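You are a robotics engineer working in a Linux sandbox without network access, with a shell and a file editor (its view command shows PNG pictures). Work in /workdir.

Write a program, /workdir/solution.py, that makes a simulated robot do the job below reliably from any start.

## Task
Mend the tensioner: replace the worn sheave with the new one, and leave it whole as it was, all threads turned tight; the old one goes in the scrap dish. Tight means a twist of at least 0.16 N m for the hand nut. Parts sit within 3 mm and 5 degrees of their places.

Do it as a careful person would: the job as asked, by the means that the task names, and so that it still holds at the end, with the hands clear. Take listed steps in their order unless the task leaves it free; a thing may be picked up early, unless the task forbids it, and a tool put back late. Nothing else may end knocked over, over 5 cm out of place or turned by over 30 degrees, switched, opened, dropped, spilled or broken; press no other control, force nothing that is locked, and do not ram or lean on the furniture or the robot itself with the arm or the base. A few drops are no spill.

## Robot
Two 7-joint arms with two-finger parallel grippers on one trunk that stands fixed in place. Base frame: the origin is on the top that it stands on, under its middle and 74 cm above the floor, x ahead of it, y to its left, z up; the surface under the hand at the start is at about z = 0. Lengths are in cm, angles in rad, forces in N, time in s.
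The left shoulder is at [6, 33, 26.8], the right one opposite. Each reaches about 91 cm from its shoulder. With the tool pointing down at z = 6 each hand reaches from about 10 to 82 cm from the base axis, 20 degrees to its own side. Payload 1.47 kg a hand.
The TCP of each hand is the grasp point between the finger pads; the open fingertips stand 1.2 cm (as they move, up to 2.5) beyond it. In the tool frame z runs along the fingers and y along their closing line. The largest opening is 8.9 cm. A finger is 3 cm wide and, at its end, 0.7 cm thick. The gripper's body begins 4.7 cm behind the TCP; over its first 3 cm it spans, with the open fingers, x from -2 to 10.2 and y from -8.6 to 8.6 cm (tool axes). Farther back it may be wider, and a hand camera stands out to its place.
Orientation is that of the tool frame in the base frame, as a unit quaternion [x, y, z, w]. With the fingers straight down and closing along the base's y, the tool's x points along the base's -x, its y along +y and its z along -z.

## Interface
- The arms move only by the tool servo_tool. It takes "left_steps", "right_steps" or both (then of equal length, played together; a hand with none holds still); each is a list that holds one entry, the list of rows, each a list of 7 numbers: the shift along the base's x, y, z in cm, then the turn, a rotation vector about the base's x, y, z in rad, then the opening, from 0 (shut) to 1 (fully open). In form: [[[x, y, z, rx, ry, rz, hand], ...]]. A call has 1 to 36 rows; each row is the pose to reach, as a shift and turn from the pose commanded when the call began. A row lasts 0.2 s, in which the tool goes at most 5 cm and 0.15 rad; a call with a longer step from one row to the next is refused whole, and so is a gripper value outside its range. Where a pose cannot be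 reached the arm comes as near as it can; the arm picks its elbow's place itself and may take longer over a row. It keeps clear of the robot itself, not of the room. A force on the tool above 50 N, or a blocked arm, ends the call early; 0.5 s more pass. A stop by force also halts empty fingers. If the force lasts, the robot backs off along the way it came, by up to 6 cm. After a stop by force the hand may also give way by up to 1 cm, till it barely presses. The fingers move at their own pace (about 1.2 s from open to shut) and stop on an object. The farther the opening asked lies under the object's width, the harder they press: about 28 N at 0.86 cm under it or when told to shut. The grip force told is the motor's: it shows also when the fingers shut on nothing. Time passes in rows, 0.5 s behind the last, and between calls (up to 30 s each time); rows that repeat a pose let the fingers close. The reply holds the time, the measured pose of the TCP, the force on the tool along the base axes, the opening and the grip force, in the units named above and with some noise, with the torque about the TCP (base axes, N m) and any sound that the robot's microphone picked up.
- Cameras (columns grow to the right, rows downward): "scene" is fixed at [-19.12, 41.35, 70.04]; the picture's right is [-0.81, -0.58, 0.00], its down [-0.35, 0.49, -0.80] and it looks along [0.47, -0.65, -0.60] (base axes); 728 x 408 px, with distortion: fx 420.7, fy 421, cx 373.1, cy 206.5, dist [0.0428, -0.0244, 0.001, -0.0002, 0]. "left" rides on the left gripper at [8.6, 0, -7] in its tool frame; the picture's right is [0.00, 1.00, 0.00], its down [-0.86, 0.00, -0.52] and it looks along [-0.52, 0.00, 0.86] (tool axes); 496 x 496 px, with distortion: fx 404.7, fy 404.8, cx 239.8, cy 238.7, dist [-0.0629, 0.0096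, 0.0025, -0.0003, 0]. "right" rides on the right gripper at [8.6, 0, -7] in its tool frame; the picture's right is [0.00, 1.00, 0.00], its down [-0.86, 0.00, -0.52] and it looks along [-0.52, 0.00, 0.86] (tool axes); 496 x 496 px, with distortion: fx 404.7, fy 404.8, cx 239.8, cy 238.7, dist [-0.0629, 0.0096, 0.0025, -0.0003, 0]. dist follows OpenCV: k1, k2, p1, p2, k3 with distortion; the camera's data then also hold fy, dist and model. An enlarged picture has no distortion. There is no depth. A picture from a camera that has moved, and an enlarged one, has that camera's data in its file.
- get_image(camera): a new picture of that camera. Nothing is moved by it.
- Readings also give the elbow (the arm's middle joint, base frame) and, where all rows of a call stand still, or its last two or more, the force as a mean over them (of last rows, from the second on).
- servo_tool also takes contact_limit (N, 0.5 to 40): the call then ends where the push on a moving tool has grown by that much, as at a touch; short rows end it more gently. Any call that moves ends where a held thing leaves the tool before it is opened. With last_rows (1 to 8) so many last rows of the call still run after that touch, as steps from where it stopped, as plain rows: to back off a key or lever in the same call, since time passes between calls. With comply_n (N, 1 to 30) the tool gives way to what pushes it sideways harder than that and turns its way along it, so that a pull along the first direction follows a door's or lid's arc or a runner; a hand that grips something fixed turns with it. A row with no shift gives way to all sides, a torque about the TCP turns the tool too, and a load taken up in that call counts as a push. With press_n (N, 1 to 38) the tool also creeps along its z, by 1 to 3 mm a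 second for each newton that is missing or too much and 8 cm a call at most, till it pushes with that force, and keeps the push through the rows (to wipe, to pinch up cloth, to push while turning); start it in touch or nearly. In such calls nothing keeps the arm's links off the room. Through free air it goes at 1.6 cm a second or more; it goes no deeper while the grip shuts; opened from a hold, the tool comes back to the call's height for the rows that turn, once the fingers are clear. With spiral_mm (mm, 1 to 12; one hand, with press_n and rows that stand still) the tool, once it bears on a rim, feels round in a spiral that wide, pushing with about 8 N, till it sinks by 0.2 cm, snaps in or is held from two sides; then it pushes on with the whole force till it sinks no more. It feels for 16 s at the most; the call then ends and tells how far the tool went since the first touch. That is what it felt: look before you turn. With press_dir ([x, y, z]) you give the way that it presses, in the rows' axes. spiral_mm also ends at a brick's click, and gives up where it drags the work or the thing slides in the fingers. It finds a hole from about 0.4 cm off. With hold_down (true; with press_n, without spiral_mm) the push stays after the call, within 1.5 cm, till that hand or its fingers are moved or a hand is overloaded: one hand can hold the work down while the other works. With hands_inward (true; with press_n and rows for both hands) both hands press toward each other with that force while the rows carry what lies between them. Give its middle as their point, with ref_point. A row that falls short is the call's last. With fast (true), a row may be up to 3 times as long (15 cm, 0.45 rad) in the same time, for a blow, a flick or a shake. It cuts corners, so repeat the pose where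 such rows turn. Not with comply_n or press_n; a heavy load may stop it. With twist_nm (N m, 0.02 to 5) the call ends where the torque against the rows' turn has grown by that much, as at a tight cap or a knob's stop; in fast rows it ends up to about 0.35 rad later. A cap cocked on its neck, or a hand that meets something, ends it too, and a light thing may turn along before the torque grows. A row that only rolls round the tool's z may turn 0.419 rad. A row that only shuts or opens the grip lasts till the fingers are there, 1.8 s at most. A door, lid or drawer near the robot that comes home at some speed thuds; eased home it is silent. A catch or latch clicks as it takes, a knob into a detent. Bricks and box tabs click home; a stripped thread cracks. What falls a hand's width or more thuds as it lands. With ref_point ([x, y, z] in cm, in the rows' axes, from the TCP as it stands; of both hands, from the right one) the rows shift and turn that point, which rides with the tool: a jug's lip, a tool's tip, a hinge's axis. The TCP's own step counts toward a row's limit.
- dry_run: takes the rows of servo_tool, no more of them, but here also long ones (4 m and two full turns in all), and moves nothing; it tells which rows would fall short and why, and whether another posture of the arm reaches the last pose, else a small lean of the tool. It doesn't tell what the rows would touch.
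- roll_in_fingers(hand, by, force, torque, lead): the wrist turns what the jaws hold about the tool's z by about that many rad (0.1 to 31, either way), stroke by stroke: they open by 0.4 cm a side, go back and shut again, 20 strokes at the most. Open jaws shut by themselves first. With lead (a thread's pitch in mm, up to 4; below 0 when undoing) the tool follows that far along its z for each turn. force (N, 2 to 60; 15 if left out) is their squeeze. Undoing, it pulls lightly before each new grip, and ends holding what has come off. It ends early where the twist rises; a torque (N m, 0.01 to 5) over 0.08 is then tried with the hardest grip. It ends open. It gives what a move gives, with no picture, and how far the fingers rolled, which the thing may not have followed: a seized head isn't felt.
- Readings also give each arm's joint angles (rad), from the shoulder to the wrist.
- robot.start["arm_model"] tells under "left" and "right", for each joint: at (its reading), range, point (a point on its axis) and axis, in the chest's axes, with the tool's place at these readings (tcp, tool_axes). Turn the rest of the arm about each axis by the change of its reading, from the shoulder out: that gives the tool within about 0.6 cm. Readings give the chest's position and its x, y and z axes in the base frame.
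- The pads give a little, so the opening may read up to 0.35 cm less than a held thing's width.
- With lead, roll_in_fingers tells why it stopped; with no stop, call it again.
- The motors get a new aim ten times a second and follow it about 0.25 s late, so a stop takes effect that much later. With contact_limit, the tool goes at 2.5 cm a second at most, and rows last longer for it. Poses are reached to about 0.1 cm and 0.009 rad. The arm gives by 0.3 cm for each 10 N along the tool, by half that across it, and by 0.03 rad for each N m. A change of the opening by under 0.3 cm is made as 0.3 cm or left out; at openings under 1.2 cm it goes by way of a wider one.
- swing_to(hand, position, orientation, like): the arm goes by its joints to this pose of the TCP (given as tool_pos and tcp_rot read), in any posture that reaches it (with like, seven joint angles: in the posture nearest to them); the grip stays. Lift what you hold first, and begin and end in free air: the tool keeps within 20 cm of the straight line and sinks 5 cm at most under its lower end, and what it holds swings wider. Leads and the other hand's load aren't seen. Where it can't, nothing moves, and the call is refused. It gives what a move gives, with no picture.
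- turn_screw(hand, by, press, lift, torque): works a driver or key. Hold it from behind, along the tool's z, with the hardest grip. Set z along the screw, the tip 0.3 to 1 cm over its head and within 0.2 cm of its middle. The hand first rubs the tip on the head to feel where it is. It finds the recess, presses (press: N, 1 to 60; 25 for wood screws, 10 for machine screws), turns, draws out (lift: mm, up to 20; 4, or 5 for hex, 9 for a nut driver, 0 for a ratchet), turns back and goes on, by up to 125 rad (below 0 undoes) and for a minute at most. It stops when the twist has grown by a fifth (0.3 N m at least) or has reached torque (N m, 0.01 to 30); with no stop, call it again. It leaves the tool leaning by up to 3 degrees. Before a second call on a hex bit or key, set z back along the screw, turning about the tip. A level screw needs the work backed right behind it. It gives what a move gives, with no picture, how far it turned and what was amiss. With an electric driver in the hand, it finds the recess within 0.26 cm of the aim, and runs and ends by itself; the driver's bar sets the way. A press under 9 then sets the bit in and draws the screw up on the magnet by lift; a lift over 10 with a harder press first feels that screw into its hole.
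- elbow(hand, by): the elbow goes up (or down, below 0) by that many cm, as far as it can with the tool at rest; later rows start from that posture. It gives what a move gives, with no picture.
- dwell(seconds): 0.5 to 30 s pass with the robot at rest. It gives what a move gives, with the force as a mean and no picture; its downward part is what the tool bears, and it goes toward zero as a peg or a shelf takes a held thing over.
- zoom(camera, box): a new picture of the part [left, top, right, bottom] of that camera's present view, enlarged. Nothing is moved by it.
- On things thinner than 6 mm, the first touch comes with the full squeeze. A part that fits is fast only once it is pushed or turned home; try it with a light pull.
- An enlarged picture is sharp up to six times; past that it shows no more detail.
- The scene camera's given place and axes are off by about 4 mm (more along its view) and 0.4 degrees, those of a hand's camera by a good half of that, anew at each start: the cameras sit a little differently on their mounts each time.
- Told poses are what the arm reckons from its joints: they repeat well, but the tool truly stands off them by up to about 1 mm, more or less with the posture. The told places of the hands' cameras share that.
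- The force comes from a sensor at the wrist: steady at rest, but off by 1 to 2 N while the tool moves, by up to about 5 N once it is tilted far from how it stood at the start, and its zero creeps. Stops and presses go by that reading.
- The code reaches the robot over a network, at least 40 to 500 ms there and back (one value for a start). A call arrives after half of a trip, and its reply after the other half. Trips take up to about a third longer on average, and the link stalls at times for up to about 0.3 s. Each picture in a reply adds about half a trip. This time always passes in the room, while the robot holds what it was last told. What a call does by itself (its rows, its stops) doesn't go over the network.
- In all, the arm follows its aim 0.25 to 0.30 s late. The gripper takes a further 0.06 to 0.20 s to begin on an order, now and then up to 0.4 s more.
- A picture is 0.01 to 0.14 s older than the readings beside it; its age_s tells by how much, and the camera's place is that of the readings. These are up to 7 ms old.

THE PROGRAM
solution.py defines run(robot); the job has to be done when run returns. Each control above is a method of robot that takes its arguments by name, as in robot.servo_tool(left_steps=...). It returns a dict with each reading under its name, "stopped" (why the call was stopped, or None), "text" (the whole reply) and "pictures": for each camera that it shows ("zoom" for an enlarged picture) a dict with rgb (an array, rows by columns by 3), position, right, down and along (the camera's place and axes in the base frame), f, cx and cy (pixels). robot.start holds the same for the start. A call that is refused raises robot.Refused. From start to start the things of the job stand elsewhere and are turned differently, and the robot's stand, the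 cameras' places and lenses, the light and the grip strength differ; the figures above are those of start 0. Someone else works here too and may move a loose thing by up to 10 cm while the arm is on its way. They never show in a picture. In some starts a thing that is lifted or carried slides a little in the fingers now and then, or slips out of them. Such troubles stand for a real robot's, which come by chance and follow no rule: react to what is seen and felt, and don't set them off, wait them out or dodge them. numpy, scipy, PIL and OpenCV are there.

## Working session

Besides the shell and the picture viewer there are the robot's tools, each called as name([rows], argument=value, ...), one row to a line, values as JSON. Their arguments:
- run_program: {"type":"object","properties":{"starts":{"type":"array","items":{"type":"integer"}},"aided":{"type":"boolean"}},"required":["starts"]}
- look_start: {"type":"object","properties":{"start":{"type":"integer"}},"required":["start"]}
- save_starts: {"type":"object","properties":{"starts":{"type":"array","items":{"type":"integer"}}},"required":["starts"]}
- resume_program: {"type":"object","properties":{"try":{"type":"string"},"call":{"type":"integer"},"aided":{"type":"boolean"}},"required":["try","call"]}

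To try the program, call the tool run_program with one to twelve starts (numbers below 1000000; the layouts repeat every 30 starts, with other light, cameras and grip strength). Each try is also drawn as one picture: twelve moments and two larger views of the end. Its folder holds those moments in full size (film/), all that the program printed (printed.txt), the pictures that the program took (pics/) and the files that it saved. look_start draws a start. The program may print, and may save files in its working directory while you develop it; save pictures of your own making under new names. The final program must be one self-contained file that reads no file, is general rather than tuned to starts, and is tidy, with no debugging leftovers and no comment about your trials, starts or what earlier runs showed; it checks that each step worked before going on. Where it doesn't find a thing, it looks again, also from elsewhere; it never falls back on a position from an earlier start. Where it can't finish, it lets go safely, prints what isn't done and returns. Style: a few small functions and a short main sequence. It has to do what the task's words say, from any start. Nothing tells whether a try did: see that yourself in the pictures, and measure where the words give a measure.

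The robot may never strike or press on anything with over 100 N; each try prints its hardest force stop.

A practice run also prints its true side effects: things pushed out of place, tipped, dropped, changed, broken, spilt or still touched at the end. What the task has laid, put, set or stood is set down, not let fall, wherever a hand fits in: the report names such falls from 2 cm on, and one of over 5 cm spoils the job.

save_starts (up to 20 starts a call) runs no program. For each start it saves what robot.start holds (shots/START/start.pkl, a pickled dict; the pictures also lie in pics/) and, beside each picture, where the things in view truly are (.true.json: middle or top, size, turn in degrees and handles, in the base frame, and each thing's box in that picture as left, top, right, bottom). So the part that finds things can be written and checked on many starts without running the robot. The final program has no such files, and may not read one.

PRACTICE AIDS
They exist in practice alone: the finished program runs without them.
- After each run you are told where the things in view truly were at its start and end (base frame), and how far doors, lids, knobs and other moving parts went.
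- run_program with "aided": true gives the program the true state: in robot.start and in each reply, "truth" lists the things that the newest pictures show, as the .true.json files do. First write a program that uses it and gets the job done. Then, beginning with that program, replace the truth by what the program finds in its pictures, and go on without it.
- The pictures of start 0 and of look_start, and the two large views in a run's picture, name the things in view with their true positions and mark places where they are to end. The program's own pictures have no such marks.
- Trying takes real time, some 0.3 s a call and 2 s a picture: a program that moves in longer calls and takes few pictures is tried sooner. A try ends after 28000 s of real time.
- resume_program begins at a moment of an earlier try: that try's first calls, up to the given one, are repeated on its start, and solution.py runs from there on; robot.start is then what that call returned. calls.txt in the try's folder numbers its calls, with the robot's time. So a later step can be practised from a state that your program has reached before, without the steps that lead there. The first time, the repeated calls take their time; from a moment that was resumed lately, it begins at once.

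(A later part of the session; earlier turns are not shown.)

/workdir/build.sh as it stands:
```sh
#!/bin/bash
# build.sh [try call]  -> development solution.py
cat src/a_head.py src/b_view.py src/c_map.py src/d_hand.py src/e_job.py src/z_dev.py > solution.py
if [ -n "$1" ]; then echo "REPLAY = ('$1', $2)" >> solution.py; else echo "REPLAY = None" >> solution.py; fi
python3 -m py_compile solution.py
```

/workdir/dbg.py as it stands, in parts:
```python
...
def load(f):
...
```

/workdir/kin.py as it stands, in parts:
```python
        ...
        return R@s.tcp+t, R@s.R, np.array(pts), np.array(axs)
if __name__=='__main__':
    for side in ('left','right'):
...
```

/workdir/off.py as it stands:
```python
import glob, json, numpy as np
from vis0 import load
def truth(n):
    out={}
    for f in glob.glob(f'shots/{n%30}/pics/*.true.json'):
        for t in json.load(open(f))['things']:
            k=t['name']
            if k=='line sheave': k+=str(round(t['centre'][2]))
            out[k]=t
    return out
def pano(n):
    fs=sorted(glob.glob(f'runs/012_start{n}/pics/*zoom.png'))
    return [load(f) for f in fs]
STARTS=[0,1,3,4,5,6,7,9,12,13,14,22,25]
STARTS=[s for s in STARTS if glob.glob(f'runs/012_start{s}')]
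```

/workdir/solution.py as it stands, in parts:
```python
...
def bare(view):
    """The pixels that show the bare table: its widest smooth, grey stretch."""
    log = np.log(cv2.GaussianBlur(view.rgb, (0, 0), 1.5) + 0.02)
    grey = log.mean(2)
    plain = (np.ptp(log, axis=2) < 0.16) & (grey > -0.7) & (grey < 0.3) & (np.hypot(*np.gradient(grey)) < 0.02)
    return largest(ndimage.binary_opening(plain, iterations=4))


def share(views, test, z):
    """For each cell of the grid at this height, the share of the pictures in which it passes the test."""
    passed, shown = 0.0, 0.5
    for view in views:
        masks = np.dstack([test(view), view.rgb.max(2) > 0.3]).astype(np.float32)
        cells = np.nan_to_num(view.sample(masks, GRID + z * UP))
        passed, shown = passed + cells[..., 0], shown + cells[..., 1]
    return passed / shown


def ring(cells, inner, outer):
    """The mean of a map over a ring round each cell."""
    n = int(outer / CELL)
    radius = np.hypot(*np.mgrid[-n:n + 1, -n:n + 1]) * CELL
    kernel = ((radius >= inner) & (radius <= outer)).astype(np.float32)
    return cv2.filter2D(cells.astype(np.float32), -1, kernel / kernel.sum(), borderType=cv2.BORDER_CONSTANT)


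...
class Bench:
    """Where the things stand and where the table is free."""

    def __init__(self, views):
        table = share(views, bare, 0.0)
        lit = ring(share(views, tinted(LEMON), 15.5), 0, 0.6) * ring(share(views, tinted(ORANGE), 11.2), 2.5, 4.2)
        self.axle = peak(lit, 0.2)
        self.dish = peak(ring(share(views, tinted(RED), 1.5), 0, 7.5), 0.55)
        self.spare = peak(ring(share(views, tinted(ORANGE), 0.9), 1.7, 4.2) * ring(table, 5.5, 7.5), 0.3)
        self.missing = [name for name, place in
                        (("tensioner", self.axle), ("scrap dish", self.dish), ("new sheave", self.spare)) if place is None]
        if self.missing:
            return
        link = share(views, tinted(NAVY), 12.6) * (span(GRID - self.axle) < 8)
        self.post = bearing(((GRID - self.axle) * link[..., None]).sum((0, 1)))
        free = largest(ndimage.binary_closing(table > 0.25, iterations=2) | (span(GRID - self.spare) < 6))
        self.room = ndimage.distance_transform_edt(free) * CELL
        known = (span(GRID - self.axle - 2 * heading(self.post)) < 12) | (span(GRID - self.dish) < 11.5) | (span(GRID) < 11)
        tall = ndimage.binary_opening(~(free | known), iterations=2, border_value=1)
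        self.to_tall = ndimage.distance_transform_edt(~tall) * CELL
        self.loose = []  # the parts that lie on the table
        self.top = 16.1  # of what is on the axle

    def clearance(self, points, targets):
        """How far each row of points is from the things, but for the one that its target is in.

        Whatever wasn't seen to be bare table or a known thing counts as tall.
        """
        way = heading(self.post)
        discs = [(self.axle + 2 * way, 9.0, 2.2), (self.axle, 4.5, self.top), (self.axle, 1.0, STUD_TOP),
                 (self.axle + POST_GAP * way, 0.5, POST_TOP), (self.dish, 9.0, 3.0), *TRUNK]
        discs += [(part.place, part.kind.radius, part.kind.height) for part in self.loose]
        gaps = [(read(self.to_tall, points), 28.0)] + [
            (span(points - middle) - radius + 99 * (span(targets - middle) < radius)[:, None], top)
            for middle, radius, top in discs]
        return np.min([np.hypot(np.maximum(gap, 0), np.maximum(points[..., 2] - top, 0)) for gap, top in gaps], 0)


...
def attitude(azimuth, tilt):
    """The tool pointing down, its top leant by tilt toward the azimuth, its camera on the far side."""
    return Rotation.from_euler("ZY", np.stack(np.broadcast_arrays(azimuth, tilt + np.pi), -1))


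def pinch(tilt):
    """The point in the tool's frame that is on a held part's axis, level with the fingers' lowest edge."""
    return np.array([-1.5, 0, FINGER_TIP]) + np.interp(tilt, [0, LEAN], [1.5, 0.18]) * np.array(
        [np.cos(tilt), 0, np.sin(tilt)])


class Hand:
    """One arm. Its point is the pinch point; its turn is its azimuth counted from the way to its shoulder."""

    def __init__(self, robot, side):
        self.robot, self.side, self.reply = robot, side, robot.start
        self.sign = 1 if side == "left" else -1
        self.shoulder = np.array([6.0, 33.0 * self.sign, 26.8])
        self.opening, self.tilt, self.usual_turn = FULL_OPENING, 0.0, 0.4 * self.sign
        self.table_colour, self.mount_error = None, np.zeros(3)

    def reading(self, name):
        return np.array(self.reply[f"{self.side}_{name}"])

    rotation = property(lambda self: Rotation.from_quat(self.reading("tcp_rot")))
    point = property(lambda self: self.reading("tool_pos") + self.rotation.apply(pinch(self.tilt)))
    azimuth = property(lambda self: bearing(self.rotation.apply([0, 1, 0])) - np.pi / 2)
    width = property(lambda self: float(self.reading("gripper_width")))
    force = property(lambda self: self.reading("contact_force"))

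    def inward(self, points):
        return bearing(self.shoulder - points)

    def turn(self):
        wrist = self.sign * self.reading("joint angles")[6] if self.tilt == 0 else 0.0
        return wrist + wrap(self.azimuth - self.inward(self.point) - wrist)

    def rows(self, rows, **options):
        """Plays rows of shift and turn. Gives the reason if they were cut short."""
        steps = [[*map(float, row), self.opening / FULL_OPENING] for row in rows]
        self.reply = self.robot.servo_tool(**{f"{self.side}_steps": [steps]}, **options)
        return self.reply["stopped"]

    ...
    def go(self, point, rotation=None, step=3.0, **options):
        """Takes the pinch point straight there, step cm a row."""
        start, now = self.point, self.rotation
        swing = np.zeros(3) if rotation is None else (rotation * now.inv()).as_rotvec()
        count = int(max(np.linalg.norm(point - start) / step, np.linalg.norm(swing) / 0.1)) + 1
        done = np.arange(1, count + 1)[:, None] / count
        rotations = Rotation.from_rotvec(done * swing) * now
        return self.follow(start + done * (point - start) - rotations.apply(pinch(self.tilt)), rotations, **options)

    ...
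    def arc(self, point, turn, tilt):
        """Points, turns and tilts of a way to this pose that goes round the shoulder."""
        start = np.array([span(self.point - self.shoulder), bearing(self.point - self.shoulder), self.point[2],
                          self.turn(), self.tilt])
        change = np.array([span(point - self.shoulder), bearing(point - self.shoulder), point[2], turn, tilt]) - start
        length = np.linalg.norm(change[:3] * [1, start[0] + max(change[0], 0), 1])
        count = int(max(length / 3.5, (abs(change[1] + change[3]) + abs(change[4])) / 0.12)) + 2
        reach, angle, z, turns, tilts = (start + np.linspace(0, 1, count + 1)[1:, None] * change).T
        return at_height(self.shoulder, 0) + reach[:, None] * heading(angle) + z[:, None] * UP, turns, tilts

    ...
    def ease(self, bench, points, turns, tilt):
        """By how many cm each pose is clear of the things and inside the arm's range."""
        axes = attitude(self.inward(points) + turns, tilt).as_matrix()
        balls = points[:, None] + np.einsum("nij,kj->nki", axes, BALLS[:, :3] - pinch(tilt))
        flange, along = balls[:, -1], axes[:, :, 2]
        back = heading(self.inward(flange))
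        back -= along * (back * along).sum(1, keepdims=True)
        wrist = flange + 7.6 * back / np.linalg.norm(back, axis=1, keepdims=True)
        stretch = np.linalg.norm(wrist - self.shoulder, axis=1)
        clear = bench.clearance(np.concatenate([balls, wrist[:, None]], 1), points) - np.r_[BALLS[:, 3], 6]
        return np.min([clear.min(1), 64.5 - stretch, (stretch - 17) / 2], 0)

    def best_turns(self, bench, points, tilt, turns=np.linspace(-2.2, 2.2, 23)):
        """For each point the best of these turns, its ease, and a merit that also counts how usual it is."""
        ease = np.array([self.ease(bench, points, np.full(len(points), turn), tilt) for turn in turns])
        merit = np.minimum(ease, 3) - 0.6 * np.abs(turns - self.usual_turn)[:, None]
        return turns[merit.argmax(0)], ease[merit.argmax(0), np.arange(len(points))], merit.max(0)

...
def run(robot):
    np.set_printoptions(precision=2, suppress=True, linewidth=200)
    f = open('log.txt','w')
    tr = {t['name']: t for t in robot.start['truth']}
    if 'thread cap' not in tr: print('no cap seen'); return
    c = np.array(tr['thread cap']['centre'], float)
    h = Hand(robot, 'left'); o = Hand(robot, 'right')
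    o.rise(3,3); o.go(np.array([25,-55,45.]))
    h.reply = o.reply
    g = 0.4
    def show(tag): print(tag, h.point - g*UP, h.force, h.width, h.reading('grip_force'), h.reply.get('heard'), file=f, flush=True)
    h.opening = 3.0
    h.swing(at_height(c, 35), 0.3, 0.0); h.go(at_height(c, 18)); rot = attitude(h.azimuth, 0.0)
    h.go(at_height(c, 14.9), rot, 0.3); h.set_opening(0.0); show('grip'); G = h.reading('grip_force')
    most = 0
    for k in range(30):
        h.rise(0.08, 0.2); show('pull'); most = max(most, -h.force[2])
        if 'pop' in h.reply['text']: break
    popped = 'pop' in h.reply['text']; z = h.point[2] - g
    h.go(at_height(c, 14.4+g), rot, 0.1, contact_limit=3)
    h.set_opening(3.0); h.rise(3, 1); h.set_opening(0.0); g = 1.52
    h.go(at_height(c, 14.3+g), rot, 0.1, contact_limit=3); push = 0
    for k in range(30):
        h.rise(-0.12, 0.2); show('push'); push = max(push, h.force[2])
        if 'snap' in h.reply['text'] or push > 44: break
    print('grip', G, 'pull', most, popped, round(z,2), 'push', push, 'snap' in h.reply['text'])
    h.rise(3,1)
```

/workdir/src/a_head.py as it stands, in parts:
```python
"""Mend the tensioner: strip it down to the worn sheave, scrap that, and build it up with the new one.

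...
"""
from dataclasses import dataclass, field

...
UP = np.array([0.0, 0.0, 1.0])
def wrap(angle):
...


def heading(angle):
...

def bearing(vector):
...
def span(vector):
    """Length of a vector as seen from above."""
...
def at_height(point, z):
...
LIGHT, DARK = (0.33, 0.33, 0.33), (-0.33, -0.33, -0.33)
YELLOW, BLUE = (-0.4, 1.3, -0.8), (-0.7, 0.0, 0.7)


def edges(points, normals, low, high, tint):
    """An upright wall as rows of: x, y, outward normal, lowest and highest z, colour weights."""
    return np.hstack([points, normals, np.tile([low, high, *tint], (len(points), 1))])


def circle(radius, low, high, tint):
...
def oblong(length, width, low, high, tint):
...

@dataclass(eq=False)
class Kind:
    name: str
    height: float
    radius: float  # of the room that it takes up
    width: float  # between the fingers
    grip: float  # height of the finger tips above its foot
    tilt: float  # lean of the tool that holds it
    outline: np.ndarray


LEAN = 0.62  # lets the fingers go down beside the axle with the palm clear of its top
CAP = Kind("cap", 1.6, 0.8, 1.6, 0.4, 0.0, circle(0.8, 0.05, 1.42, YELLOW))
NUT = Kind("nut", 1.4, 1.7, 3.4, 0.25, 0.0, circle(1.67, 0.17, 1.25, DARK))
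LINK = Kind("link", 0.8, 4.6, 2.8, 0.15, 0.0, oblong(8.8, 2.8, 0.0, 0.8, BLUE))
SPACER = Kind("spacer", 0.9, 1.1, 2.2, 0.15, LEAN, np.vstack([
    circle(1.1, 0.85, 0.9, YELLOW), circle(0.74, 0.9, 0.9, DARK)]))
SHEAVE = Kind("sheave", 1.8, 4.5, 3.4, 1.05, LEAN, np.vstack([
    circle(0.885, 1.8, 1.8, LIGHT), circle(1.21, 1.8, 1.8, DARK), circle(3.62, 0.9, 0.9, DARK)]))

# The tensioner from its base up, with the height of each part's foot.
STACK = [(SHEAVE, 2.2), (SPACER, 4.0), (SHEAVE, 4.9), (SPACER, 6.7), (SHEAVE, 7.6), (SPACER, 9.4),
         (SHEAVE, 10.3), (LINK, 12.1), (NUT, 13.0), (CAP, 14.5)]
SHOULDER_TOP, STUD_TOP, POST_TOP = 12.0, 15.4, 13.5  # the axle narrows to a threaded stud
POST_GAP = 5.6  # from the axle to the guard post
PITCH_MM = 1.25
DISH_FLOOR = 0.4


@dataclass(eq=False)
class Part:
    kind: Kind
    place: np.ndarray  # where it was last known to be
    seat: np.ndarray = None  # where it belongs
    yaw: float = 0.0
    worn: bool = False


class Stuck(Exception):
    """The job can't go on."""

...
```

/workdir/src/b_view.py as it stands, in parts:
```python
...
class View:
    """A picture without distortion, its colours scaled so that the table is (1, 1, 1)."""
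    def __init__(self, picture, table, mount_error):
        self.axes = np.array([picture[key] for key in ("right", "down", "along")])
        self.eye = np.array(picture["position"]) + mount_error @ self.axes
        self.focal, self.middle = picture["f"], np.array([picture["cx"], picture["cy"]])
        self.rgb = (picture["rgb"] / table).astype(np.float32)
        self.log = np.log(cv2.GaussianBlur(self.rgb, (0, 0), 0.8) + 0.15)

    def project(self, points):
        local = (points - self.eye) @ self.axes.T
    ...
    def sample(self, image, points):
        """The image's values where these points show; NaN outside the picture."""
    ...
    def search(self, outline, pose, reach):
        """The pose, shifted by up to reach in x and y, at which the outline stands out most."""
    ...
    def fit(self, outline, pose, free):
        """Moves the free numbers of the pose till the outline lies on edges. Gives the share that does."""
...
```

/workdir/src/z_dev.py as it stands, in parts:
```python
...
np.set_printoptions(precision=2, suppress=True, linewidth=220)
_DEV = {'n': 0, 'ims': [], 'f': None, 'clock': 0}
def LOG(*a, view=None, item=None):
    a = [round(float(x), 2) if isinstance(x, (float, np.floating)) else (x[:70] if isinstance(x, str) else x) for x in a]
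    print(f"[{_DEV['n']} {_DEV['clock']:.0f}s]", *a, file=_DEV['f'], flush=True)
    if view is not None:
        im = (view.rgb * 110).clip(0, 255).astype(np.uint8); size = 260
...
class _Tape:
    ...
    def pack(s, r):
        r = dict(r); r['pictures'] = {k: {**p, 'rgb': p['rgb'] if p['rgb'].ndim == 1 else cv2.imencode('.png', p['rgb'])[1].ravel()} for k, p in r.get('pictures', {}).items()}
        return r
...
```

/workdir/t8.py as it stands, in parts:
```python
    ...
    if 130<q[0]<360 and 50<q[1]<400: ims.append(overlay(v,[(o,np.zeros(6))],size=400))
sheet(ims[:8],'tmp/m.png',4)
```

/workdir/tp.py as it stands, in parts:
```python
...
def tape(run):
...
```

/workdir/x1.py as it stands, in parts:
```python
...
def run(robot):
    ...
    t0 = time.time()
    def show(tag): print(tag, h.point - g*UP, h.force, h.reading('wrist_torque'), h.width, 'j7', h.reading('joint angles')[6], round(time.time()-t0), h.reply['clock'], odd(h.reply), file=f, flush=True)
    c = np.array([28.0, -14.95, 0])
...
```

```bash
cd /workdir && cp -r src src_v1 && python3 - <<'EOF'
import re
a=open('src/a_head.py').read()
a=a.replace('from dataclasses import dataclass, field','from dataclasses import dataclass')
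a=a.replace('''YELLOW, BLUE = (-0.4, 1.3, -0.8), (-0.7, 0.0, 0.7)
''','''YELLOW, BLUE = (-0.4, 1.3, -0.8), (-0.7, 0.0, 0.7)
# Ranges of hue, of saturation and of brightness beside the table's.
ORANGE, RUST = ((15, 42), (0.45, 1), (0.9, 9)), ((12, 42), (0.4, 1), (0.6, 9))
LEMON, BRASS = ((44, 68), (0.4, 1), (1.1, 9)), ((34, 68), (0.4, 1), (0.6, 9))
RED, NAVY = ((-12, 10), (0.4, 1), (0.7, 9)), ((200, 232), (0.4, 1), (0.7, 9))
BLACK = ((0, 360), (0, 1), (0, 0.45))
''')
i=a.index('@dataclass(eq=False)\nclass Kind'); 
a=a[:i]+'''@dataclass(eq=False)
class Kind:
    name: str
    height: float
    radius: float  # of the room that it takes up
    width: float  # between the fingers
    grip: float  # height of the finger tips above its foot
    tilt: float  # lean of the tool that holds it
    colour: tuple
    outline: np.ndarray


LEAN = 0.62  # lets the fingers go down beside the axle with the palm clear of its top
CAP = Kind("cap", 1.6, 0.8, 1.6, 0.25, 0.0, BRASS, circle(0.8, 0.05, 1.42, YELLOW))
NUT = Kind("nut", 1.4, 1.7, 3.4, 0.3, 0.0, BLACK, circle(1.65, 0.45, 1.4, DARK))
LINK = Kind("link", 0.8, 4.6, 2.8, 0.15, 0.0, NAVY, oblong(8.8, 2.8, 0.0, 0.8, BLUE))
SPACER = Kind("spacer", 0.9, 1.1, 2.2, 0.15, LEAN, BRASS, np.vstack([
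    circle(1.1, 0.85, 0.9, YELLOW), circle(0.74, 0.9, 0.9, DARK)]))
SHEAVE = Kind("sheave", 1.8, 4.5, 3.4, 1.05, LEAN, RUST, np.vstack([
    circle(0.885, 1.8, 1.8, LIGHT), circle(1.21, 1.8, 1.8, DARK), circle(3.62, 0.9, 0.9, DARK)]))

# The tensioner from its base up, with the height of each part's foot.
STACK = [(SHEAVE, 2.2), (SPACER, 4.0), (SHEAVE, 4.9), (SPACER, 6.7), (SHEAVE, 7.6), (SPACER, 9.4),
         (SHEAVE, 10.3), (LINK, 12.1), (NUT, 13.0), (CAP, 14.5)]
STUD_TOP, POST_TOP = 15.4, 13.5  # of the axle's threaded end and of the guard post
POST_GAP = 5.6  # from the axle to the guard post
THREAD, PITCH = 0.75, 0.125  # the nut's way along its thread, in all and in one turn
TORQUE = 0.24  # N m
DISH_FLOOR = 0.4


@dataclass(eq=False)
class Part:
    kind: Kind
    place: np.ndarray  # where it was last known to be
    seat: np.ndarray = None  # where it belongs
    yaw: float = 0.0
    mounted: bool = False
    lost: bool = False
    worn: bool = False


class Stuck(Exception):
    """The job can't go on."""


class Retry(Exception):
    """This part has to be taken afresh."""

'''
open('src/a_head.py','w').write(a)

b=open('src/b_view.py').read()
b=b.replace('''        self.log = np.log(cv2.GaussianBlur(self.rgb, (0, 0), 0.8) + 0.15)
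''','''        self.log = np.log(cv2.GaussianBlur(self.rgb, (0, 0), 0.8) + 0.15)
        self.shown = self.rgb.max(2) > 0.3  # the pixels that no finger hides
''')
b=b.rstrip('\n')+'''

    def measure(self, kind, place, yaw, reach, free=()):
        """The pose of such a part near this place, or None if it isn't there."""
        free, yaw = ((0, 1, 5, *free), wrap(yaw)) if kind is LINK else ((0, 1, *free), 0.0)
        pose, match = self.fit(kind.outline, self.search(kind.outline, np.r_[place, 0, 0, yaw], reach), free)
        LOG("measure", kind.name, pose, round(match, 2), "off", pose[:3] - place, view=self, item=(kind.outline, pose))
        return pose if match > 0.45 else None

    def round_about(self, image, place, radius):
        """The image's values on a level circle round this place."""
        return self.sample(image, place + radius * heading(np.linspace(0, 2 * np.pi, 48))[None])[0]

    def hide_column(self, foot, radius, top):
        rim = radius * heading(np.linspace(0, 2 * np.pi, 24))
        corners = self.project(np.vstack([foot + rim, at_height(foot, top) + rim])).clip(-9999, 9999)
        hull = cv2.convexHull(corners.astype(np.int32))
        self.shown &= cv2.fillConvexPoly(np.zeros(self.shown.shape, np.uint8), hull, 1) == 0
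'''
open('src/b_view.py','w').write(b)
EOF
cat > src/c_map.py <<'EOF'


CELL = 0.5
GRID = np.stack(np.meshgrid(np.arange(-15, 110, CELL), np.arange(-90, 90, CELL), [0.0], indexing="ij"), -1)[:, :, 0]
PLACES = GRID[::3, ::3].reshape(-1, 3)
TRUNK = [(np.zeros(3), 6.5, 13.0), (np.array([2.0, 0, 0]), 2.5, 99.0)]  # middle, radius and top of its foot and pole


def tinted(colour):
    def test(view):
        low, high = np.transpose(colour)
        hsv = cv2.cvtColor(view.rgb, cv2.COLOR_RGB2HSV)
        hsv[..., 0] = (hsv[..., 0] - low[0]) % 360 + low[0]
        return ((hsv >= low) & (hsv <= high)).all(2)
    return test


def largest(mask):
    labels, _ = ndimage.label(mask)
    return labels == 1 + np.bincount(labels.ravel(), minlength=2)[1:].argmax()


def bare(view):
    """The pixels that show the bare table: its widest smooth, grey stretch."""
    log = np.log(cv2.GaussianBlur(view.rgb, (0, 0), 1.5) + 0.02)
    grey = log.mean(2)
    plain = (np.ptp(log, axis=2) < 0.16) & (grey > -0.7) & (grey < 0.3) & (np.hypot(*np.gradient(grey)) < 0.02)
    return largest(ndimage.binary_opening(plain, iterations=4))


def share(views, test, z):
    """For each cell of the grid at this height, the share of the pictures in which it passes the test."""
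    passed, shown = 0.0, 0.5
    for view in views:
        masks = np.dstack([test(view) & view.shown, view.shown]).astype(np.float32)
        cells = np.nan_to_num(view.sample(masks, GRID + z * UP))
        passed, shown = passed + cells[..., 0], shown + cells[..., 1]
    return passed / shown


def ring(cells, inner, outer):
    """The mean of a map over a ring round each cell."""
    n = int(outer / CELL)
    radius = np.hypot(*np.mgrid[-n:n + 1, -n:n + 1]) * CELL
    kernel = ((radius >= inner) & (radius <= outer)).astype(np.float32)
    return cv2.filter2D(cells.astype(np.float32), -1, kernel / kernel.sum(), borderType=cv2.BORDER_CONSTANT)


def peak(score, least):
    return GRID.reshape(-1, 3)[score.argmax()].copy() if score.max() > least else None


def read(cells, points):
    index = np.moveaxis((points - GRID[0, 0])[..., :2] / CELL, -1, 0)
    return ndimage.map_coordinates(cells, index, order=1)


def find_dish(views):
    return peak(ring(share(views, tinted(RED), 1.5), 0, 7.5), 0.45)


class Bench:
    """Where the things stand and where the table is free."""

    def __init__(self, views):
        table = share(views, bare, 0.0)
        lit = ring(share(views, tinted(LEMON), 15.5), 0, 0.6) * ring(share(views, tinted(ORANGE), 11.2), 2.5, 4.2)
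        self.axle, self.dish = peak(lit, 0.2), find_dish(views)
        self.spare = peak(ring(share(views, tinted(ORANGE), 0.9), 1.7, 4.2) * ring(table, 5.5, 7.5), 0.3)
        self.missing = [name for name, place in
                        (("tensioner", self.axle), ("scrap dish", self.dish), ("new sheave", self.spare)) if place is None]
        if self.missing:
            return
        link = share(views, tinted(NAVY), 12.6) * (span(GRID - self.axle) < 8)
        self.post = bearing(((GRID - self.axle) * link[..., None]).sum((0, 1)))
        free = largest(ndimage.binary_closing(table > 0.25, iterations=2) | (span(GRID - self.spare) < 6))
        self.room = ndimage.distance_transform_edt(free) * CELL
        known = (span(GRID - self.axle - 2 * heading(self.post)) < 12) | (span(GRID - self.dish) < 11.5) | (span(GRID) < 11)
        tall = ndimage.binary_opening(~(free | known), iterations=2, border_value=1)
        self.to_tall = ndimage.distance_transform_edt(~tall) * CELL
        self.loose = []  # the parts that lie on the table
        self.hubs = []  # where the sheaves were seen on the axle
        self.top = 16.1  # of what is on the axle

    def clearance(self, points, targets, margin):
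        """How far each row of points is from the things, but for the one that its target is in.

        Whatever wasn't seen to be bare table or a known thing counts as tall, and away from the
        tensioner as wider by the margin, since it may get shifted.
        """
        way = heading(self.post)
        discs = [(self.axle + 2 * way, 9.0, 2.2), (self.axle, 4.5, self.top), (self.axle, 1.0, STUD_TOP),
                 (self.axle + POST_GAP * way, 0.5, POST_TOP), (self.dish, 9.0, 3.0), *TRUNK]
        discs += [(part.place, part.kind.radius, part.kind.height) for part in self.loose]
        gaps = [(read(self.to_tall, points) - np.clip(span(points - self.axle) - 12, 0, margin), 28.0)] + [
            (span(points - middle) - radius + 99 * (span(targets - middle) < radius)[:, None], top)
            for middle, radius, top in discs]
        return np.min([np.hypot(np.maximum(gap, 0), np.maximum(points[..., 2] - top, 0)) for gap, top in gaps], 0)

    def find(self, views, part):
        """Notes where a lost part shows: a patch of its colour that is no other part, with ground round it."""
        kind = part.kind
        for view in views:
            view.hide_column(at_height(self.axle, 2.2), 4.8, self.top)
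        cells = share(views, tinted(kind.colour), kind.height / 2)
        for other in self.loose:
            cells *= (other is part) | (span(GRID - other.place) > other.kind.radius + 0.5)
        ground = np.maximum(share(views, bare, 0.0), (span(GRID - self.dish) < 9) | (span(GRID - self.axle) < 10))
        place = peak(ring(cells, 0, kind.radius) * ring(ground, kind.radius + 1, kind.radius + 2.5), 0.15)
        LOG("find", kind.name, place)
        if place is not None:
            offsets = GRID - place
            weights = cells * (span(offsets) < kind.radius + 1)
            part.yaw = np.angle((weights * (offsets[..., 0] + 1j * offsets[..., 1]) ** 2).sum()) / 2
            part.place, part.lost = at_height(place, DISH_FLOOR * (span(place - self.dish) < 6.5)), False
EOF
cat > src/d_hand.py <<'EOF'


# ---------------------------------------------------------------- moving

WHOLE, NEAR = [0, 0, 496, 496], [100, 160, 380, 440]  # boxes of a hand's picture
FULL_OPENING, FINGER_TIP = 8.9, 2.52
HIGH = 18.5  # finger tips this high carry any part over the tensioner
# Balls (x, y, z, radius) in the tool's frame that cover the fingers, the palm, the camera and the body.
BALLS = np.array([(x, side * y, z, radius) for side in (-1, 1) for x, y, z, radius in (
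    (0, 2.5, 1.5, 1.0), (0, 4, -2.5, 2.2), (0, 3.5, -7, 3.5), (8, 2.5, -8, 2.5), (0, 5, -25, 5.5))]
    + [(0, 0, -12, 5.5), (0, 0, -18, 5.5), (0, 0, -25, 6)])


def attitude(azimuth, tilt):
    """The tool pointing down, its top leant by tilt toward the azimuth, its camera on the far side."""
    return Rotation.from_euler("ZY", np.stack(np.broadcast_arrays(azimuth, tilt + np.pi), -1))


def pinch(tilt):
    """The point in the tool's frame that is on a held part's axis, level with the fingers' lowest edge."""
    return np.array([-1.5, 0, FINGER_TIP]) + np.interp(tilt, [0, LEAN], [1.5, 0.18]) * np.array(
        [np.cos(tilt), 0, np.sin(tilt)])


class Hand:
    """One arm. Its point is the pinch point; its turn is its azimuth counted from the way to its shoulder."""

    def __init__(self, robot, side):
        self.robot, self.side, self.reply, self.other = robot, side, robot.start, None
        self.sign = 1 if side == "left" else -1
        self.shoulder = np.array([6.0, 33.0 * self.sign, 26.8])
        self.opening, self.tilt, self.usual_turn = FULL_OPENING, 0.0, 0.4 * self.sign
        self.table_colour, self.mount_error = None, np.zeros(3)
        self.load, self.grip = None, 0.0  # the part that it holds, and how far its point is above that part's foot
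        self.resting, self.sounds = False, ""

    def reading(self, name):
        return np.array(self.reply[f"{self.side}_{name}"])

    rotation = property(lambda self: Rotation.from_quat(self.reading("tcp_rot")))
    point = property(lambda self: self.reading("tool_pos") + self.rotation.apply(pinch(self.tilt)))
    foot = property(lambda self: self.point - self.grip * UP)
    azimuth = property(lambda self: bearing(self.rotation.apply([0, 1, 0])) - np.pi / 2)
    width = property(lambda self: float(self.reading("gripper_width")))
    force = property(lambda self: self.reading("contact_force"))
    empty = property(lambda self: self.width < self.opening + 0.4)

    def inward(self, points):
        return bearing(self.shoulder - points)

    def turn(self):
        wrist = self.sign * self.reading("joint angles")[6] if self.tilt == 0 else 0.0
        return wrist + wrap(self.azimuth - self.inward(self.point) - wrist)

    def rows(self, rows, **options):
        """Plays rows of shift and turn. Gives the reason if they were cut short."""
        steps = [[*map(float, row), self.opening / FULL_OPENING] for row in rows]
        self.reply = self.robot.servo_tool(**{f"{self.side}_steps": [steps]}, **options)
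        self.resting, self.sounds = False, self.sounds + str(self.reply.get("heard", ""))
        if self.load and self.empty:
            raise Retry(f"the {self.load.kind.name} slipped out of the fingers")
        return self.reply["stopped"]

    def follow(self, places, rotations, **options):
        for first in range(0, len(places), 36):
            some = slice(first, first + 36)
            turns = (rotations[some] * self.rotation.inv()).as_rotvec()
            if self.rows(np.hstack([places[some] - self.reading("tool_pos"), turns]), **options):
                break
        return self.reply["stopped"]

    def go(self, point, rotation=None, step=3.0, **options):
        """Takes the pinch point straight there, step cm a row."""
        start, now = self.point, self.rotation
        swing = np.zeros(3) if rotation is None else (rotation * now.inv()).as_rotvec()
        count = int(max(np.linalg.norm(point - start) / step, np.linalg.norm(swing) / 0.1)) + 1
        done = np.arange(1, count + 1)[:, None] / count
        rotations = Rotation.from_rotvec(done * swing) * now
        return self.follow(start + done * (point - start) - rotations.apply(pinch(self.tilt)), rotations, **options)

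    def rise(self, by, step, **options):
        return self.go(self.point + by * UP, step=step, **options)

    def roll(self, angle, pitch=0.0, **options):
        """Turns the upright tool about its own axis, rising by the pitch with each turn."""
        done = np.linspace(0, angle, int(abs(angle) / 0.4) + 2)[1:, None]
        return self.rows(done * [0, 0, pitch / (2 * np.pi), 0, 0, 1], **options)

    def roll_in_fingers(self, angle, **options):
        """Screws the nut between the fingers in by the robot's short strokes. Gives the reason if it stopped."""
        self.reply = self.robot.roll_in_fingers(
            hand=self.side, by=angle, force=30, lead=float(np.copysign(10 * PITCH, angle)), **options)
        self.opening = NUT.width - 1.2 if self.holds(NUT) else self.width
        return self.reply["stopped"]

    def set_opening(self, opening):
        self.opening = float(np.clip(opening, 0, FULL_OPENING))
        self.rows([np.zeros(6)])

    def holds(self, kind):
        return abs(self.width - kind.width) < 0.4

    def arc(self, point, turn, tilt):
        """Points, turns and tilts of a way to this pose that goes round the shoulder."""
        start = np.array([span(self.point - self.shoulder), bearing(self.point - self.shoulder), self.point[2],
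                          self.turn(), self.tilt])
        change = np.array([span(point - self.shoulder), bearing(point - self.shoulder), point[2], turn, tilt]) - start
        length = np.linalg.norm(change[:3] * [1, start[0] + max(change[0], 0), 1])
        count = int(max(length / 3.5, (abs(change[1] + change[3]) + abs(change[4])) / 0.12)) + 2
        reach, angle, z, turns, tilts = (start + np.linspace(0, 1, count + 1)[1:, None] * change).T
        return at_height(self.shoulder, 0) + reach[:, None] * heading(angle) + z[:, None] * UP, turns, tilts

    def swing(self, point, turn, tilt):
        points, turns, tilts = self.arc(point, turn, tilt)
        rotations = attitude(self.inward(points) + turns, tilts)
        self.tilt = tilt
        return self.follow(points - rotations.apply([pinch(each) for each in tilts]), rotations)

    def ease(self, bench, points, turns, tilt, margin=0.0):
        """By how many cm each pose is clear of the things and inside the arm's range."""
        axes = attitude(self.inward(points) + turns, tilt).as_matrix()
        balls = points[:, None] + np.einsum("nij,kj->nki", axes, BALLS[:, :3] - pinch(tilt))
        flange, along = balls[:, -1], axes[:, :, 2]
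        back = heading(self.inward(flange))
        back -= along * (back * along).sum(1, keepdims=True)
        wrist = flange + 7.6 * back / np.linalg.norm(back, axis=1, keepdims=True)
        stretch = np.linalg.norm(wrist - self.shoulder, axis=1)
        clear = bench.clearance(np.concatenate([balls, wrist[:, None]], 1), points, margin) - np.r_[BALLS[:, 3], 6]
        return np.min([clear.min(1), 64.5 - stretch, (stretch - 17) / 2], 0)

    def best_turns(self, bench, points, tilt, turns=np.linspace(-2.2, 2.2, 23)):
        """For each point the best of these turns, its ease, and a merit that also counts how usual it is."""
        ease = np.array([self.ease(bench, points, np.full(len(points), turn), tilt) for turn in turns])
        merit = np.minimum(ease, 3) - 0.6 * np.abs(turns - self.usual_turn)[:, None]
        return turns[merit.argmax(0)], ease[merit.argmax(0), np.arange(len(points))], merit.max(0)

    def best_turn(self, bench, kind, place):
        """The turn at which to hold such a part at this place, and its ease."""
        return [values[0] for values in self.best_turns(bench, place[None] + kind.grip * UP, kind.tilt)[:2]]

    def travel(self, bench, point, turn, tilt):
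        """Goes up, across at the lowest height that is clear, and down to the point."""
        if span(point - self.point) > 3 or abs(turn - self.turn()) > 0.3 or tilt != self.tilt:
            points, turns, tilts = self.arc(point, turn, tilt)
            heights = max(HIGH, point[2]) + np.arange(0, 17, 4)
            ease = [min(self.ease(bench, at_height(each, z)[None], one[None], lean, 10.0)[0]
                        for each, one, lean in zip(points, turns, tilts)) for z in heights]
            z = heights[np.minimum(ease, 0.5).argmax()]
            LOG("travel", self.side, at_height(point, z), turn, np.array(ease), self.reading("joint angles"))
            if self.point[2] < z - 1 and self.rise(z - self.point[2], 3.0) or self.swing(at_height(point, z), turn, tilt):
                raise Retry(f"the {self.side} arm was stopped on its way")
        if self.go(point, attitude(self.inward(point) + turn, tilt), 2.0) or np.linalg.norm(self.point - point) > 1:
            raise Retry(f"the {self.side} hand fell short")

    def picture(self, box):
        return self.robot.zoom(camera=self.side, box=box)["pictures"]["zoom"]

    def look(self, box=NEAR):
        return View(self.picture(box), self.table_colour, self.mount_error)
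EOF
cat > src/e_job.py <<'EOF'


# ---------------------------------------------------------------- finding things

LOOKOUT = 42.5


def panorama(hand):
    """Pictures all round from where the hand is, taken by turning its wrist."""
    here, pictures = at_height(hand.point, LOOKOUT), []
    hand.opening = FULL_OPENING
    hand.go(here)
    for turn in np.copysign(1, hand.turn()) * np.linspace(2.7, -2.7, 8):
        hand.swing(here, turn, 0.0)
        pictures.append(hand.picture(WHOLE))
    hand.swing(here, 0.0, 0.0)
    if hand.table_colour is None:
        hand.table_colour = np.median([picture["rgb"][:200:4, ::4] for picture in pictures], (0, 1, 2))
    views = [View(picture, hand.table_colour, hand.mount_error) for picture in pictures]
    fingers = ndimage.binary_dilation(np.max([view.rgb for view in views], (0, 3)) < 0.5, iterations=3)
    for view in views:
        view.shown = ~fingers
    return views


def survey(hands):
    views = [view for hand in hands for view in panorama(hand)]
    bench = Bench(views)
    for hand in hands:
        if bench.missing:
            hand.swing(at_height(hand.shoulder, LOOKOUT) + [42, 0, 0], 0.0, 0.0)
            views += panorama(hand)
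            bench = Bench(views)
    if bench.missing:
        raise Stuck("can't find the " + ", nor the ".join(bench.missing))
    return bench


def retire(hand, bench):
    """Takes a hand up and out to its own side, as far as the table was seen to be free there."""
    if not hand.resting:
        places = at_height(hand.shoulder, LOOKOUT) + 29 * heading(hand.sign * np.linspace(0, 1.4, 8))
        free = [place for place, room in zip(places, read(bench.room, places)) if room > 7]
        hand.travel(bench, free[-1] if free else places[0], 0.0, 0.0)
        hand.resting = True


def look_round(hand, bench, near):
    """Panoramas from over the free table: near this place first, then from elsewhere, then by the other hand."""
    for looker in (hand, hand.other):
        in_range = (np.abs(span(PLACES - looker.shoulder) - 42) < 13) & (PLACES[:, 0] > 18)
        places = PLACES[in_range & (read(bench.room, PLACES) > 8)]
        for _ in range(2):
            if len(places):
                lookout = places[span(places - near).argmin()]
                places = places[span(places - lookout) > 20]
                retire(looker.other, bench)
                looker.travel(bench, at_height(lookout, LOOKOUT), 0.0, 0.0)
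                yield panorama(looker)


def seek(hand, bench, part):
    for views in look_round(hand, bench, part.place):
        bench.find(views, part)
        if not part.lost:
            return
    raise Stuck(f"can't find the {part.kind.name}")


def seek_dish(hand, bench):
    for views in look_round(hand, bench, bench.dish):
        place = find_dish(views)
        LOG("dish", place)
        if place is not None:
            bench.dish = place
            return
    raise Stuck("can't find the scrap dish")


def calibrate(hand, bench):
    """Looks at the cap from all sides: what turns with the hand is its camera's error, the rest is the axle."""
    cap, over = at_height(bench.axle, STACK[-1][1]), at_height(bench.axle, HIGH)
    hand.travel(bench, over, -2.0, 0.0)
    terms, found = [], []
    for turn in (-2.0, 0.0, 2.0, 1.0, -1.0):
        hand.swing(over, turn, 0.0)
        view = hand.look()
        pose = view.measure(CAP, cap, 0.0, 2.0)
        if pose is not None:
            terms.append(np.hstack([np.eye(2), -hand.rotation.as_matrix()[:2, :2]]))
            found.append(pose[:2])
        if len(found) == 3:
            solved = np.linalg.lstsq(np.vstack(terms), np.concatenate(found), rcond=None)[0]
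            LOG("calibrate", solved, np.vstack(terms) @ solved - np.concatenate(found))
            bench.axle = at_height(solved, 0.0)
            hand.mount_error = view.axes @ hand.rotation.apply([*solved[2:], 0])
            return
    raise Stuck("can't make out the cap")


# ---------------------------------------------------------------- choosing hands and places

def spots(bench, kind, hand):
    """The places on the bare table with room for such a part, with the hand's turn at each and a merit."""
    room = np.min([read(bench.room, PLACES), span(PLACES - bench.dish) - 9]
                  + [span(PLACES - part.place) - part.kind.radius for part in bench.loose], 0)
    places = PLACES[room > max(kind.radius + 1.5, 4.0)]
    turns, _, merit = hand.best_turns(bench, places + kind.grip * UP, kind.tilt, hand.usual_turn + np.linspace(-0.8, 0.8, 5))
    awkward = np.maximum(np.abs(span(places - hand.shoulder) - 49) - 12, 0)
    hemmed = np.maximum(16 - read(bench.to_tall, places), 0)
    return places, turns, merit - 0.12 * awkward - 0.08 * hemmed - 0.03 * span(places - bench.axle)


def free_spot(bench, kind, hand, for_other):
    """The best place and turn to lay such a part, if need be where the other hand can get it too."""
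    places, turns, merit = spots(bench, kind, hand)
    if for_other:
        merit = merit + hand.other.best_turns(bench, places + kind.grip * UP, kind.tilt)[2] - 0.04 * np.abs(places[:, 1])
    LOG("spot", kind.name, places[merit.argmax()], turns[merit.argmax()], merit.max())
    return places[merit.argmax()], turns[merit.argmax()]


def choose_worker(hands, bench):
    """The hand that works best at the axle, leaning away from the guard post, and has room to lay parts."""
    merits = []
    for hand in hands:
        turns = wrap(bench.post + np.pi + np.linspace(-1.15, 1.15, 24) - hand.inward(bench.axle))
        ease = hand.ease(bench, np.tile(at_height(bench.axle, 6), (len(turns), 1)), turns, LEAN)
        merit = np.minimum(ease, 1.5) - 2 * np.abs(np.abs(turns) - 0.45)
        hand.usual_turn = turns[merit.argmax()]
        room = np.sort(spots(bench, SHEAVE, hand)[2])[-150:].mean()
        merits.append(merit.max() + room - 0.12 * abs(span(bench.axle - hand.shoulder) - 52))
        LOG("worker", hand.side, hand.usual_turn, merit.max(), room, merits[-1])
    worker = hands[np.argmax(merits)]
    worker.other.usual_turn = 0.0
    return worker


def suits(hand, bench, kind, place):
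    """Whether this hand, not the other, is to handle such a part at this place."""
    own, others = (each.best_turn(bench, kind, place)[1] for each in (hand, hand.other))
    LOG("suits", hand.side, place, own, others)
    return own > 1 or own > others - 1


# ---------------------------------------------------------------- taking and laying

def grasp(hand, part):
    """Comes down from just over a part and shuts on it."""
    grip = part.place + part.kind.grip * UP
    hand.go(grip, step=0.25, contact_limit=4)
    LOG("grasp", hand.point - grip, hand.force, hand.reply["stopped"])
    if hand.point[2] < grip[2] + 0.3:
        hand.set_opening(part.kind.width - 1.2)
    LOG("shut", hand.width, hand.point - grip, hand.force)
    if not hand.holds(part.kind):
        let_go(hand, part)
        raise Retry(f"the fingers missed the {part.kind.name}")
    hand.grip, hand.sounds = hand.point[2] - part.place[2], ""


def let_go(hand, part):
    hand.load = None
    hand.set_opening(part.kind.width + 1.2)
    hand.rise(3.0, 1.0)


def take_up(hand, bench, part):
    """Picks a part up from the table, once a close look has found it right under the hand."""
    kind = part.kind
    hand.opening = kind.width + 1.6
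    for _ in range(3):
        turn = hand.best_turn(bench, kind, part.place)[0]
        if kind is LINK:
            turn += wrap(2 * (part.yaw - hand.inward(part.place) - turn)) / 2
        hand.travel(bench, part.place + (kind.grip + 3.2) * UP, turn, kind.tilt)
        pose = hand.look().measure(kind, part.place, hand.azimuth + np.pi, 2.0)
        if pose is None:
            break
        error = span(pose[:3] - part.place) + (kind is LINK) * 10 * abs(wrap(pose[5] - hand.azimuth - np.pi))
        part.place, part.yaw = pose[:3], pose[5]
        if error < 0.6:
            grasp(hand, part)
            hand.load = part
            return bench.loose.remove(part)
    part.lost = True
    raise Retry(f"the {kind.name} isn't where it was")


def lower(hand, bench, place, turn):
    """Lowers the held part till it touches. Gives whether that was at this place's height."""
    hand.travel(bench, place + (hand.grip + 3.4) * UP, turn, hand.tilt)
    touched = hand.go(place + (hand.grip - 0.7) * UP, step=0.15, contact_limit=3)
    LOG("laid", hand.foot - place, hand.force, hand.width, touched)
    return hand.foot[2] < place[2] + 0.9


def leave(hand, bench, part, z):
    part.place, part.yaw = at_height(hand.point, z), hand.azimuth + np.pi
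    bench.loose.append(part)
    let_go(hand, part)


def park(hand, bench, part, for_other=False):
    """Sets the held part down on the table; at a second place if something is in the way at the first."""
    if not lower(hand, bench, *free_spot(bench, part.kind, hand, for_other)):
        bench.room = np.minimum(bench.room, span(GRID - hand.point) - 7)
        part.lost = not lower(hand, bench, *free_spot(bench, part.kind, hand, for_other))
    leave(hand, bench, part, 0.0)


def hand_over(hand, bench, part):
    park(hand, bench, part, for_other=True)


def scrap(hand, bench, part):
    """Sets the held sheave in the dish, by way of the table and the other hand if that is out of reach."""
    floor = at_height(bench.dish, DISH_FLOOR)
    if not suits(hand, bench, SHEAVE, floor):
        hand_over(hand, bench, part)
        return carry(hand.other, bench, part, scrap)
    if lower(hand, bench, floor, hand.best_turn(bench, SHEAVE, floor)[0]):
        leave(hand, bench, part, DISH_FLOOR)
        hand.rise(12.0, 3.0)
        view = hand.look(WHOLE)
        red, shown = np.nansum(view.round_about(np.float32(np.dstack([tinted(RED)(view), view.shown])), part.place + UP, 5.5), 0)
        LOG("in dish", red, shown)
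        if red > 0.6 * shown:
            return
    else:
        park(hand, bench, part)
    seek_dish(hand, bench)
    raise Retry("the scrap dish isn't where it was")


def put_aside(hand, bench, part):
    (scrap if part.worn else park)(hand, bench, part)


# ---------------------------------------------------------------- work at the axle

def spin(hand, turns, **options):
    """Turns the gripped nut in long strokes of the wrist; turns above 0 undo it. Ends with the fingers open."""
    left, end = abs(turns) * 2 * np.pi, np.copysign(2.3, turns)
    while True:
        stroke = min(abs(end - hand.turn()), left)
        stopped = hand.roll(np.copysign(stroke, turns), PITCH, **options)
        LOG("stroke", stroke, hand.foot, hand.force, hand.reading("wrist_torque"), hand.reading("joint angles")[6])
        hand.set_opening(NUT.width + 0.8)
        left -= stroke
        if stopped or left < 1:
            return hand.roll(hand.usual_turn - hand.turn())
        hand.roll(-end - hand.turn())
        hand.set_opening(NUT.width - 0.9)


def unscrew(hand, nut):
    spin(hand, THREAD / PITCH + 0.5)
    for _ in range(5):
        hand.go(nut.seat + (THREAD + NUT.grip - 0.15) * UP, attitude(hand.azimuth, 0.0), 0.2)
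        hand.roll_in_fingers(-4 * np.pi)
        LOG("unscrew", hand.point, hand.width)
        if hand.holds(NUT):
            return
    raise Stuck("the nut doesn't come off")


def tighten(hand, nut):
    hand.load = None
    spin(hand, 0.8 - THREAD / PITCH, twist_nm=0.12)
    for _ in range(4):
        hand.go(nut.seat + (NUT.grip + 0.3) * UP, attitude(hand.azimuth, 0.0), 0.2)
        stopped = hand.roll_in_fingers(4 * np.pi, torque=TORQUE)
        LOG("screw", hand.point, hand.width)
        if stopped:
            break
    let_go(hand, nut)
    pose = hand.look().measure(NUT, nut.seat, 0.0, 1.0)
    if "torque" not in str(stopped) or pose is None or span(pose[:3] - nut.seat) > 0.3:
        raise Retry("the nut isn't down and tight")


def press_home(hand, cap):
    """Pushes the cap with the shut finger tips till it snaps on."""
    let_go(hand, cap)
    hand.set_opening(0.0)
    hand.go(cap.seat + (CAP.height - 0.3) * UP, step=0.15, contact_limit=4)
    for _ in range(12):
        if "snap" in hand.sounds or hand.force[2] > 38:
            break
        hand.rise(-0.3, 0.1)
        LOG("press", hand.point, hand.force)
    hand.rise(4.0, 0.5)
    if "snap" not in hand.sounds:
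        raise Retry("the cap didn't snap on")


def axle_turn(hand, bench, part):
    return wrap(bench.post + np.pi - hand.inward(part.seat)) if part.kind is LINK else hand.usual_turn


def inspect(hand, bench, part):
    """Measures the topmost part from just above, and sees whether it is the worn sheave."""
    kind = part.kind
    for aside in (0.0, 0.25, -0.25):
        hand.travel(bench, part.seat + (kind.grip + 2.5) * UP, axle_turn(hand, bench, part) + aside, kind.tilt)
        view = hand.look()
        pose = view.measure(kind, part.seat, bench.post, 1.0)
        if pose is not None:
            break
    else:
        part.mounted, part.lost, part.place = False, True, at_height(part.seat, 0.0)
        bench.loose.append(part)
        raise Retry(f"the {kind.name} isn't on the axle")
    if kind is LINK:
        bench.post = pose[5]
        part.seat = at_height(bench.axle, part.seat[2]) + POST_GAP / 2 * heading(bench.post)
        hand.go(at_height(part.seat, hand.point[2]), attitude(bench.post + np.pi, 0.0))
    if kind is SHEAVE:
        bench.hubs.append(pose[:3])
        redness = np.nanpercentile(view.round_about(view.rgb, pose[:3] + 0.9 * UP, 4.05)[:, 0], 70)
        LOG("colour", redness)
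        part.worn = part.worn or not part.lost and redness < 1.33
    part.place, part.lost = pose[:3] if kind.tilt else part.seat, False


def take_off(hand, bench, part):
    """Lifts the topmost part off the axle."""
    kind = part.kind
    hand.opening, bench.top = kind.width + 1.2, part.seat[2] + kind.height
    inspect(hand, bench, part)
    grasp(hand, part)
    if kind is NUT:
        unscrew(hand, part)
    hand.load = part
    if kind is CAP:
        hand.rise(1.8, 0.1)
    if hand.rise(STUD_TOP + 0.8 - hand.foot[2], 0.3, contact_limit=15):
        let_go(hand, part)
        raise Retry(f"the {kind.name} catches on the axle")
    LOG("lifted", hand.foot, hand.force, hand.width)
    part.mounted, bench.top = False, part.seat[2]


def pose_in_hand(hand, part):
    """Where the held part's foot is and how it is turned; it may have slid in the fingers."""
    view, kind, yaw = hand.look(), part.kind, hand.azimuth + np.pi
    pose = view.measure(kind, hand.foot, yaw, 1.0, (2,) if kind is SPACER else (2, 3, 4))
    if pose is not None:
        sunk, lean = hand.foot[2] - pose[2], span(Rotation.from_rotvec(pose[3:]).apply(UP))
        if abs(sunk) < 0.25 and lean < 0.05:
            pose = view.measure(kind, hand.foot, yaw, 1.0)
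    if pose is None or abs(sunk) > 0.5 or lean > 0.15:
        raise Retry(f"the {kind.name} has slid in the fingers")
    return pose[:3], Rotation.from_rotvec(pose[3:])


def slide_down(hand, part, z):
    """Lowers the held part along the axle to this height, feeling for the way where it catches."""
    for _ in range(3):
        hand.go(at_height(hand.point, z + hand.grip - 0.7), step=0.2, contact_limit=6)
        LOG("lower", hand.foot, hand.force, hand.reply["stopped"])
        if hand.foot[2] < z + 0.4:
            return
        hand.rows([np.zeros(6)] * 3, press_n=5, spiral_mm=3, press_dir=[0, 0, -1])
        LOG("spiral", hand.foot, hand.force)
    raise Retry(f"the {part.kind.name} doesn't go down the axle")


def put_on(hand, bench, part):
    """Brings the held part to its seat and makes it fast."""
    kind = part.kind
    if kind.tilt:
        part.seat = at_height(np.median(bench.hubs, 0), part.seat[2])
    hand.travel(bench, at_height(part.seat, STUD_TOP + 1.2 + hand.grip), axle_turn(hand, bench, part), kind.tilt)
    foot, turned = pose_in_hand(hand, part)
    righting = Rotation.from_rotvec((kind is LINK) * bench.post * UP) * turned.inv()
    offset = righting.apply(hand.point - foot)
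    hand.grip = offset[2]
    hand.go(at_height(part.seat, STUD_TOP + 0.3) + offset, righting * hand.rotation, 0.25)
    slide_down(hand, part, part.seat[2] + THREAD * (kind is NUT))
    part.mounted, bench.top = True, part.seat[2] + kind.height
    {NUT: tighten, CAP: press_home}.get(kind, let_go)(hand, part)


# ---------------------------------------------------------------- the job

def recover(hand, bench, part):
    """After trouble: notes where a part that got away is to be looked for, and takes the hand up."""
    if hand.load and hand.empty:
        part.mounted, part.lost = span(hand.point - part.seat) < 1.5, True
        if not part.mounted:
            part.place = at_height(hand.point, 0.0)
            bench.loose.append(part)
        let_go(hand, part)
    hand.rise(max(HIGH - hand.point[2], 1.0), 0.5, contact_limit=15)


def carry(hand, bench, part, deliver):
    """Gets a part and delivers it, starting afresh whenever that goes wrong."""
    for attempt in range(7):
        try:
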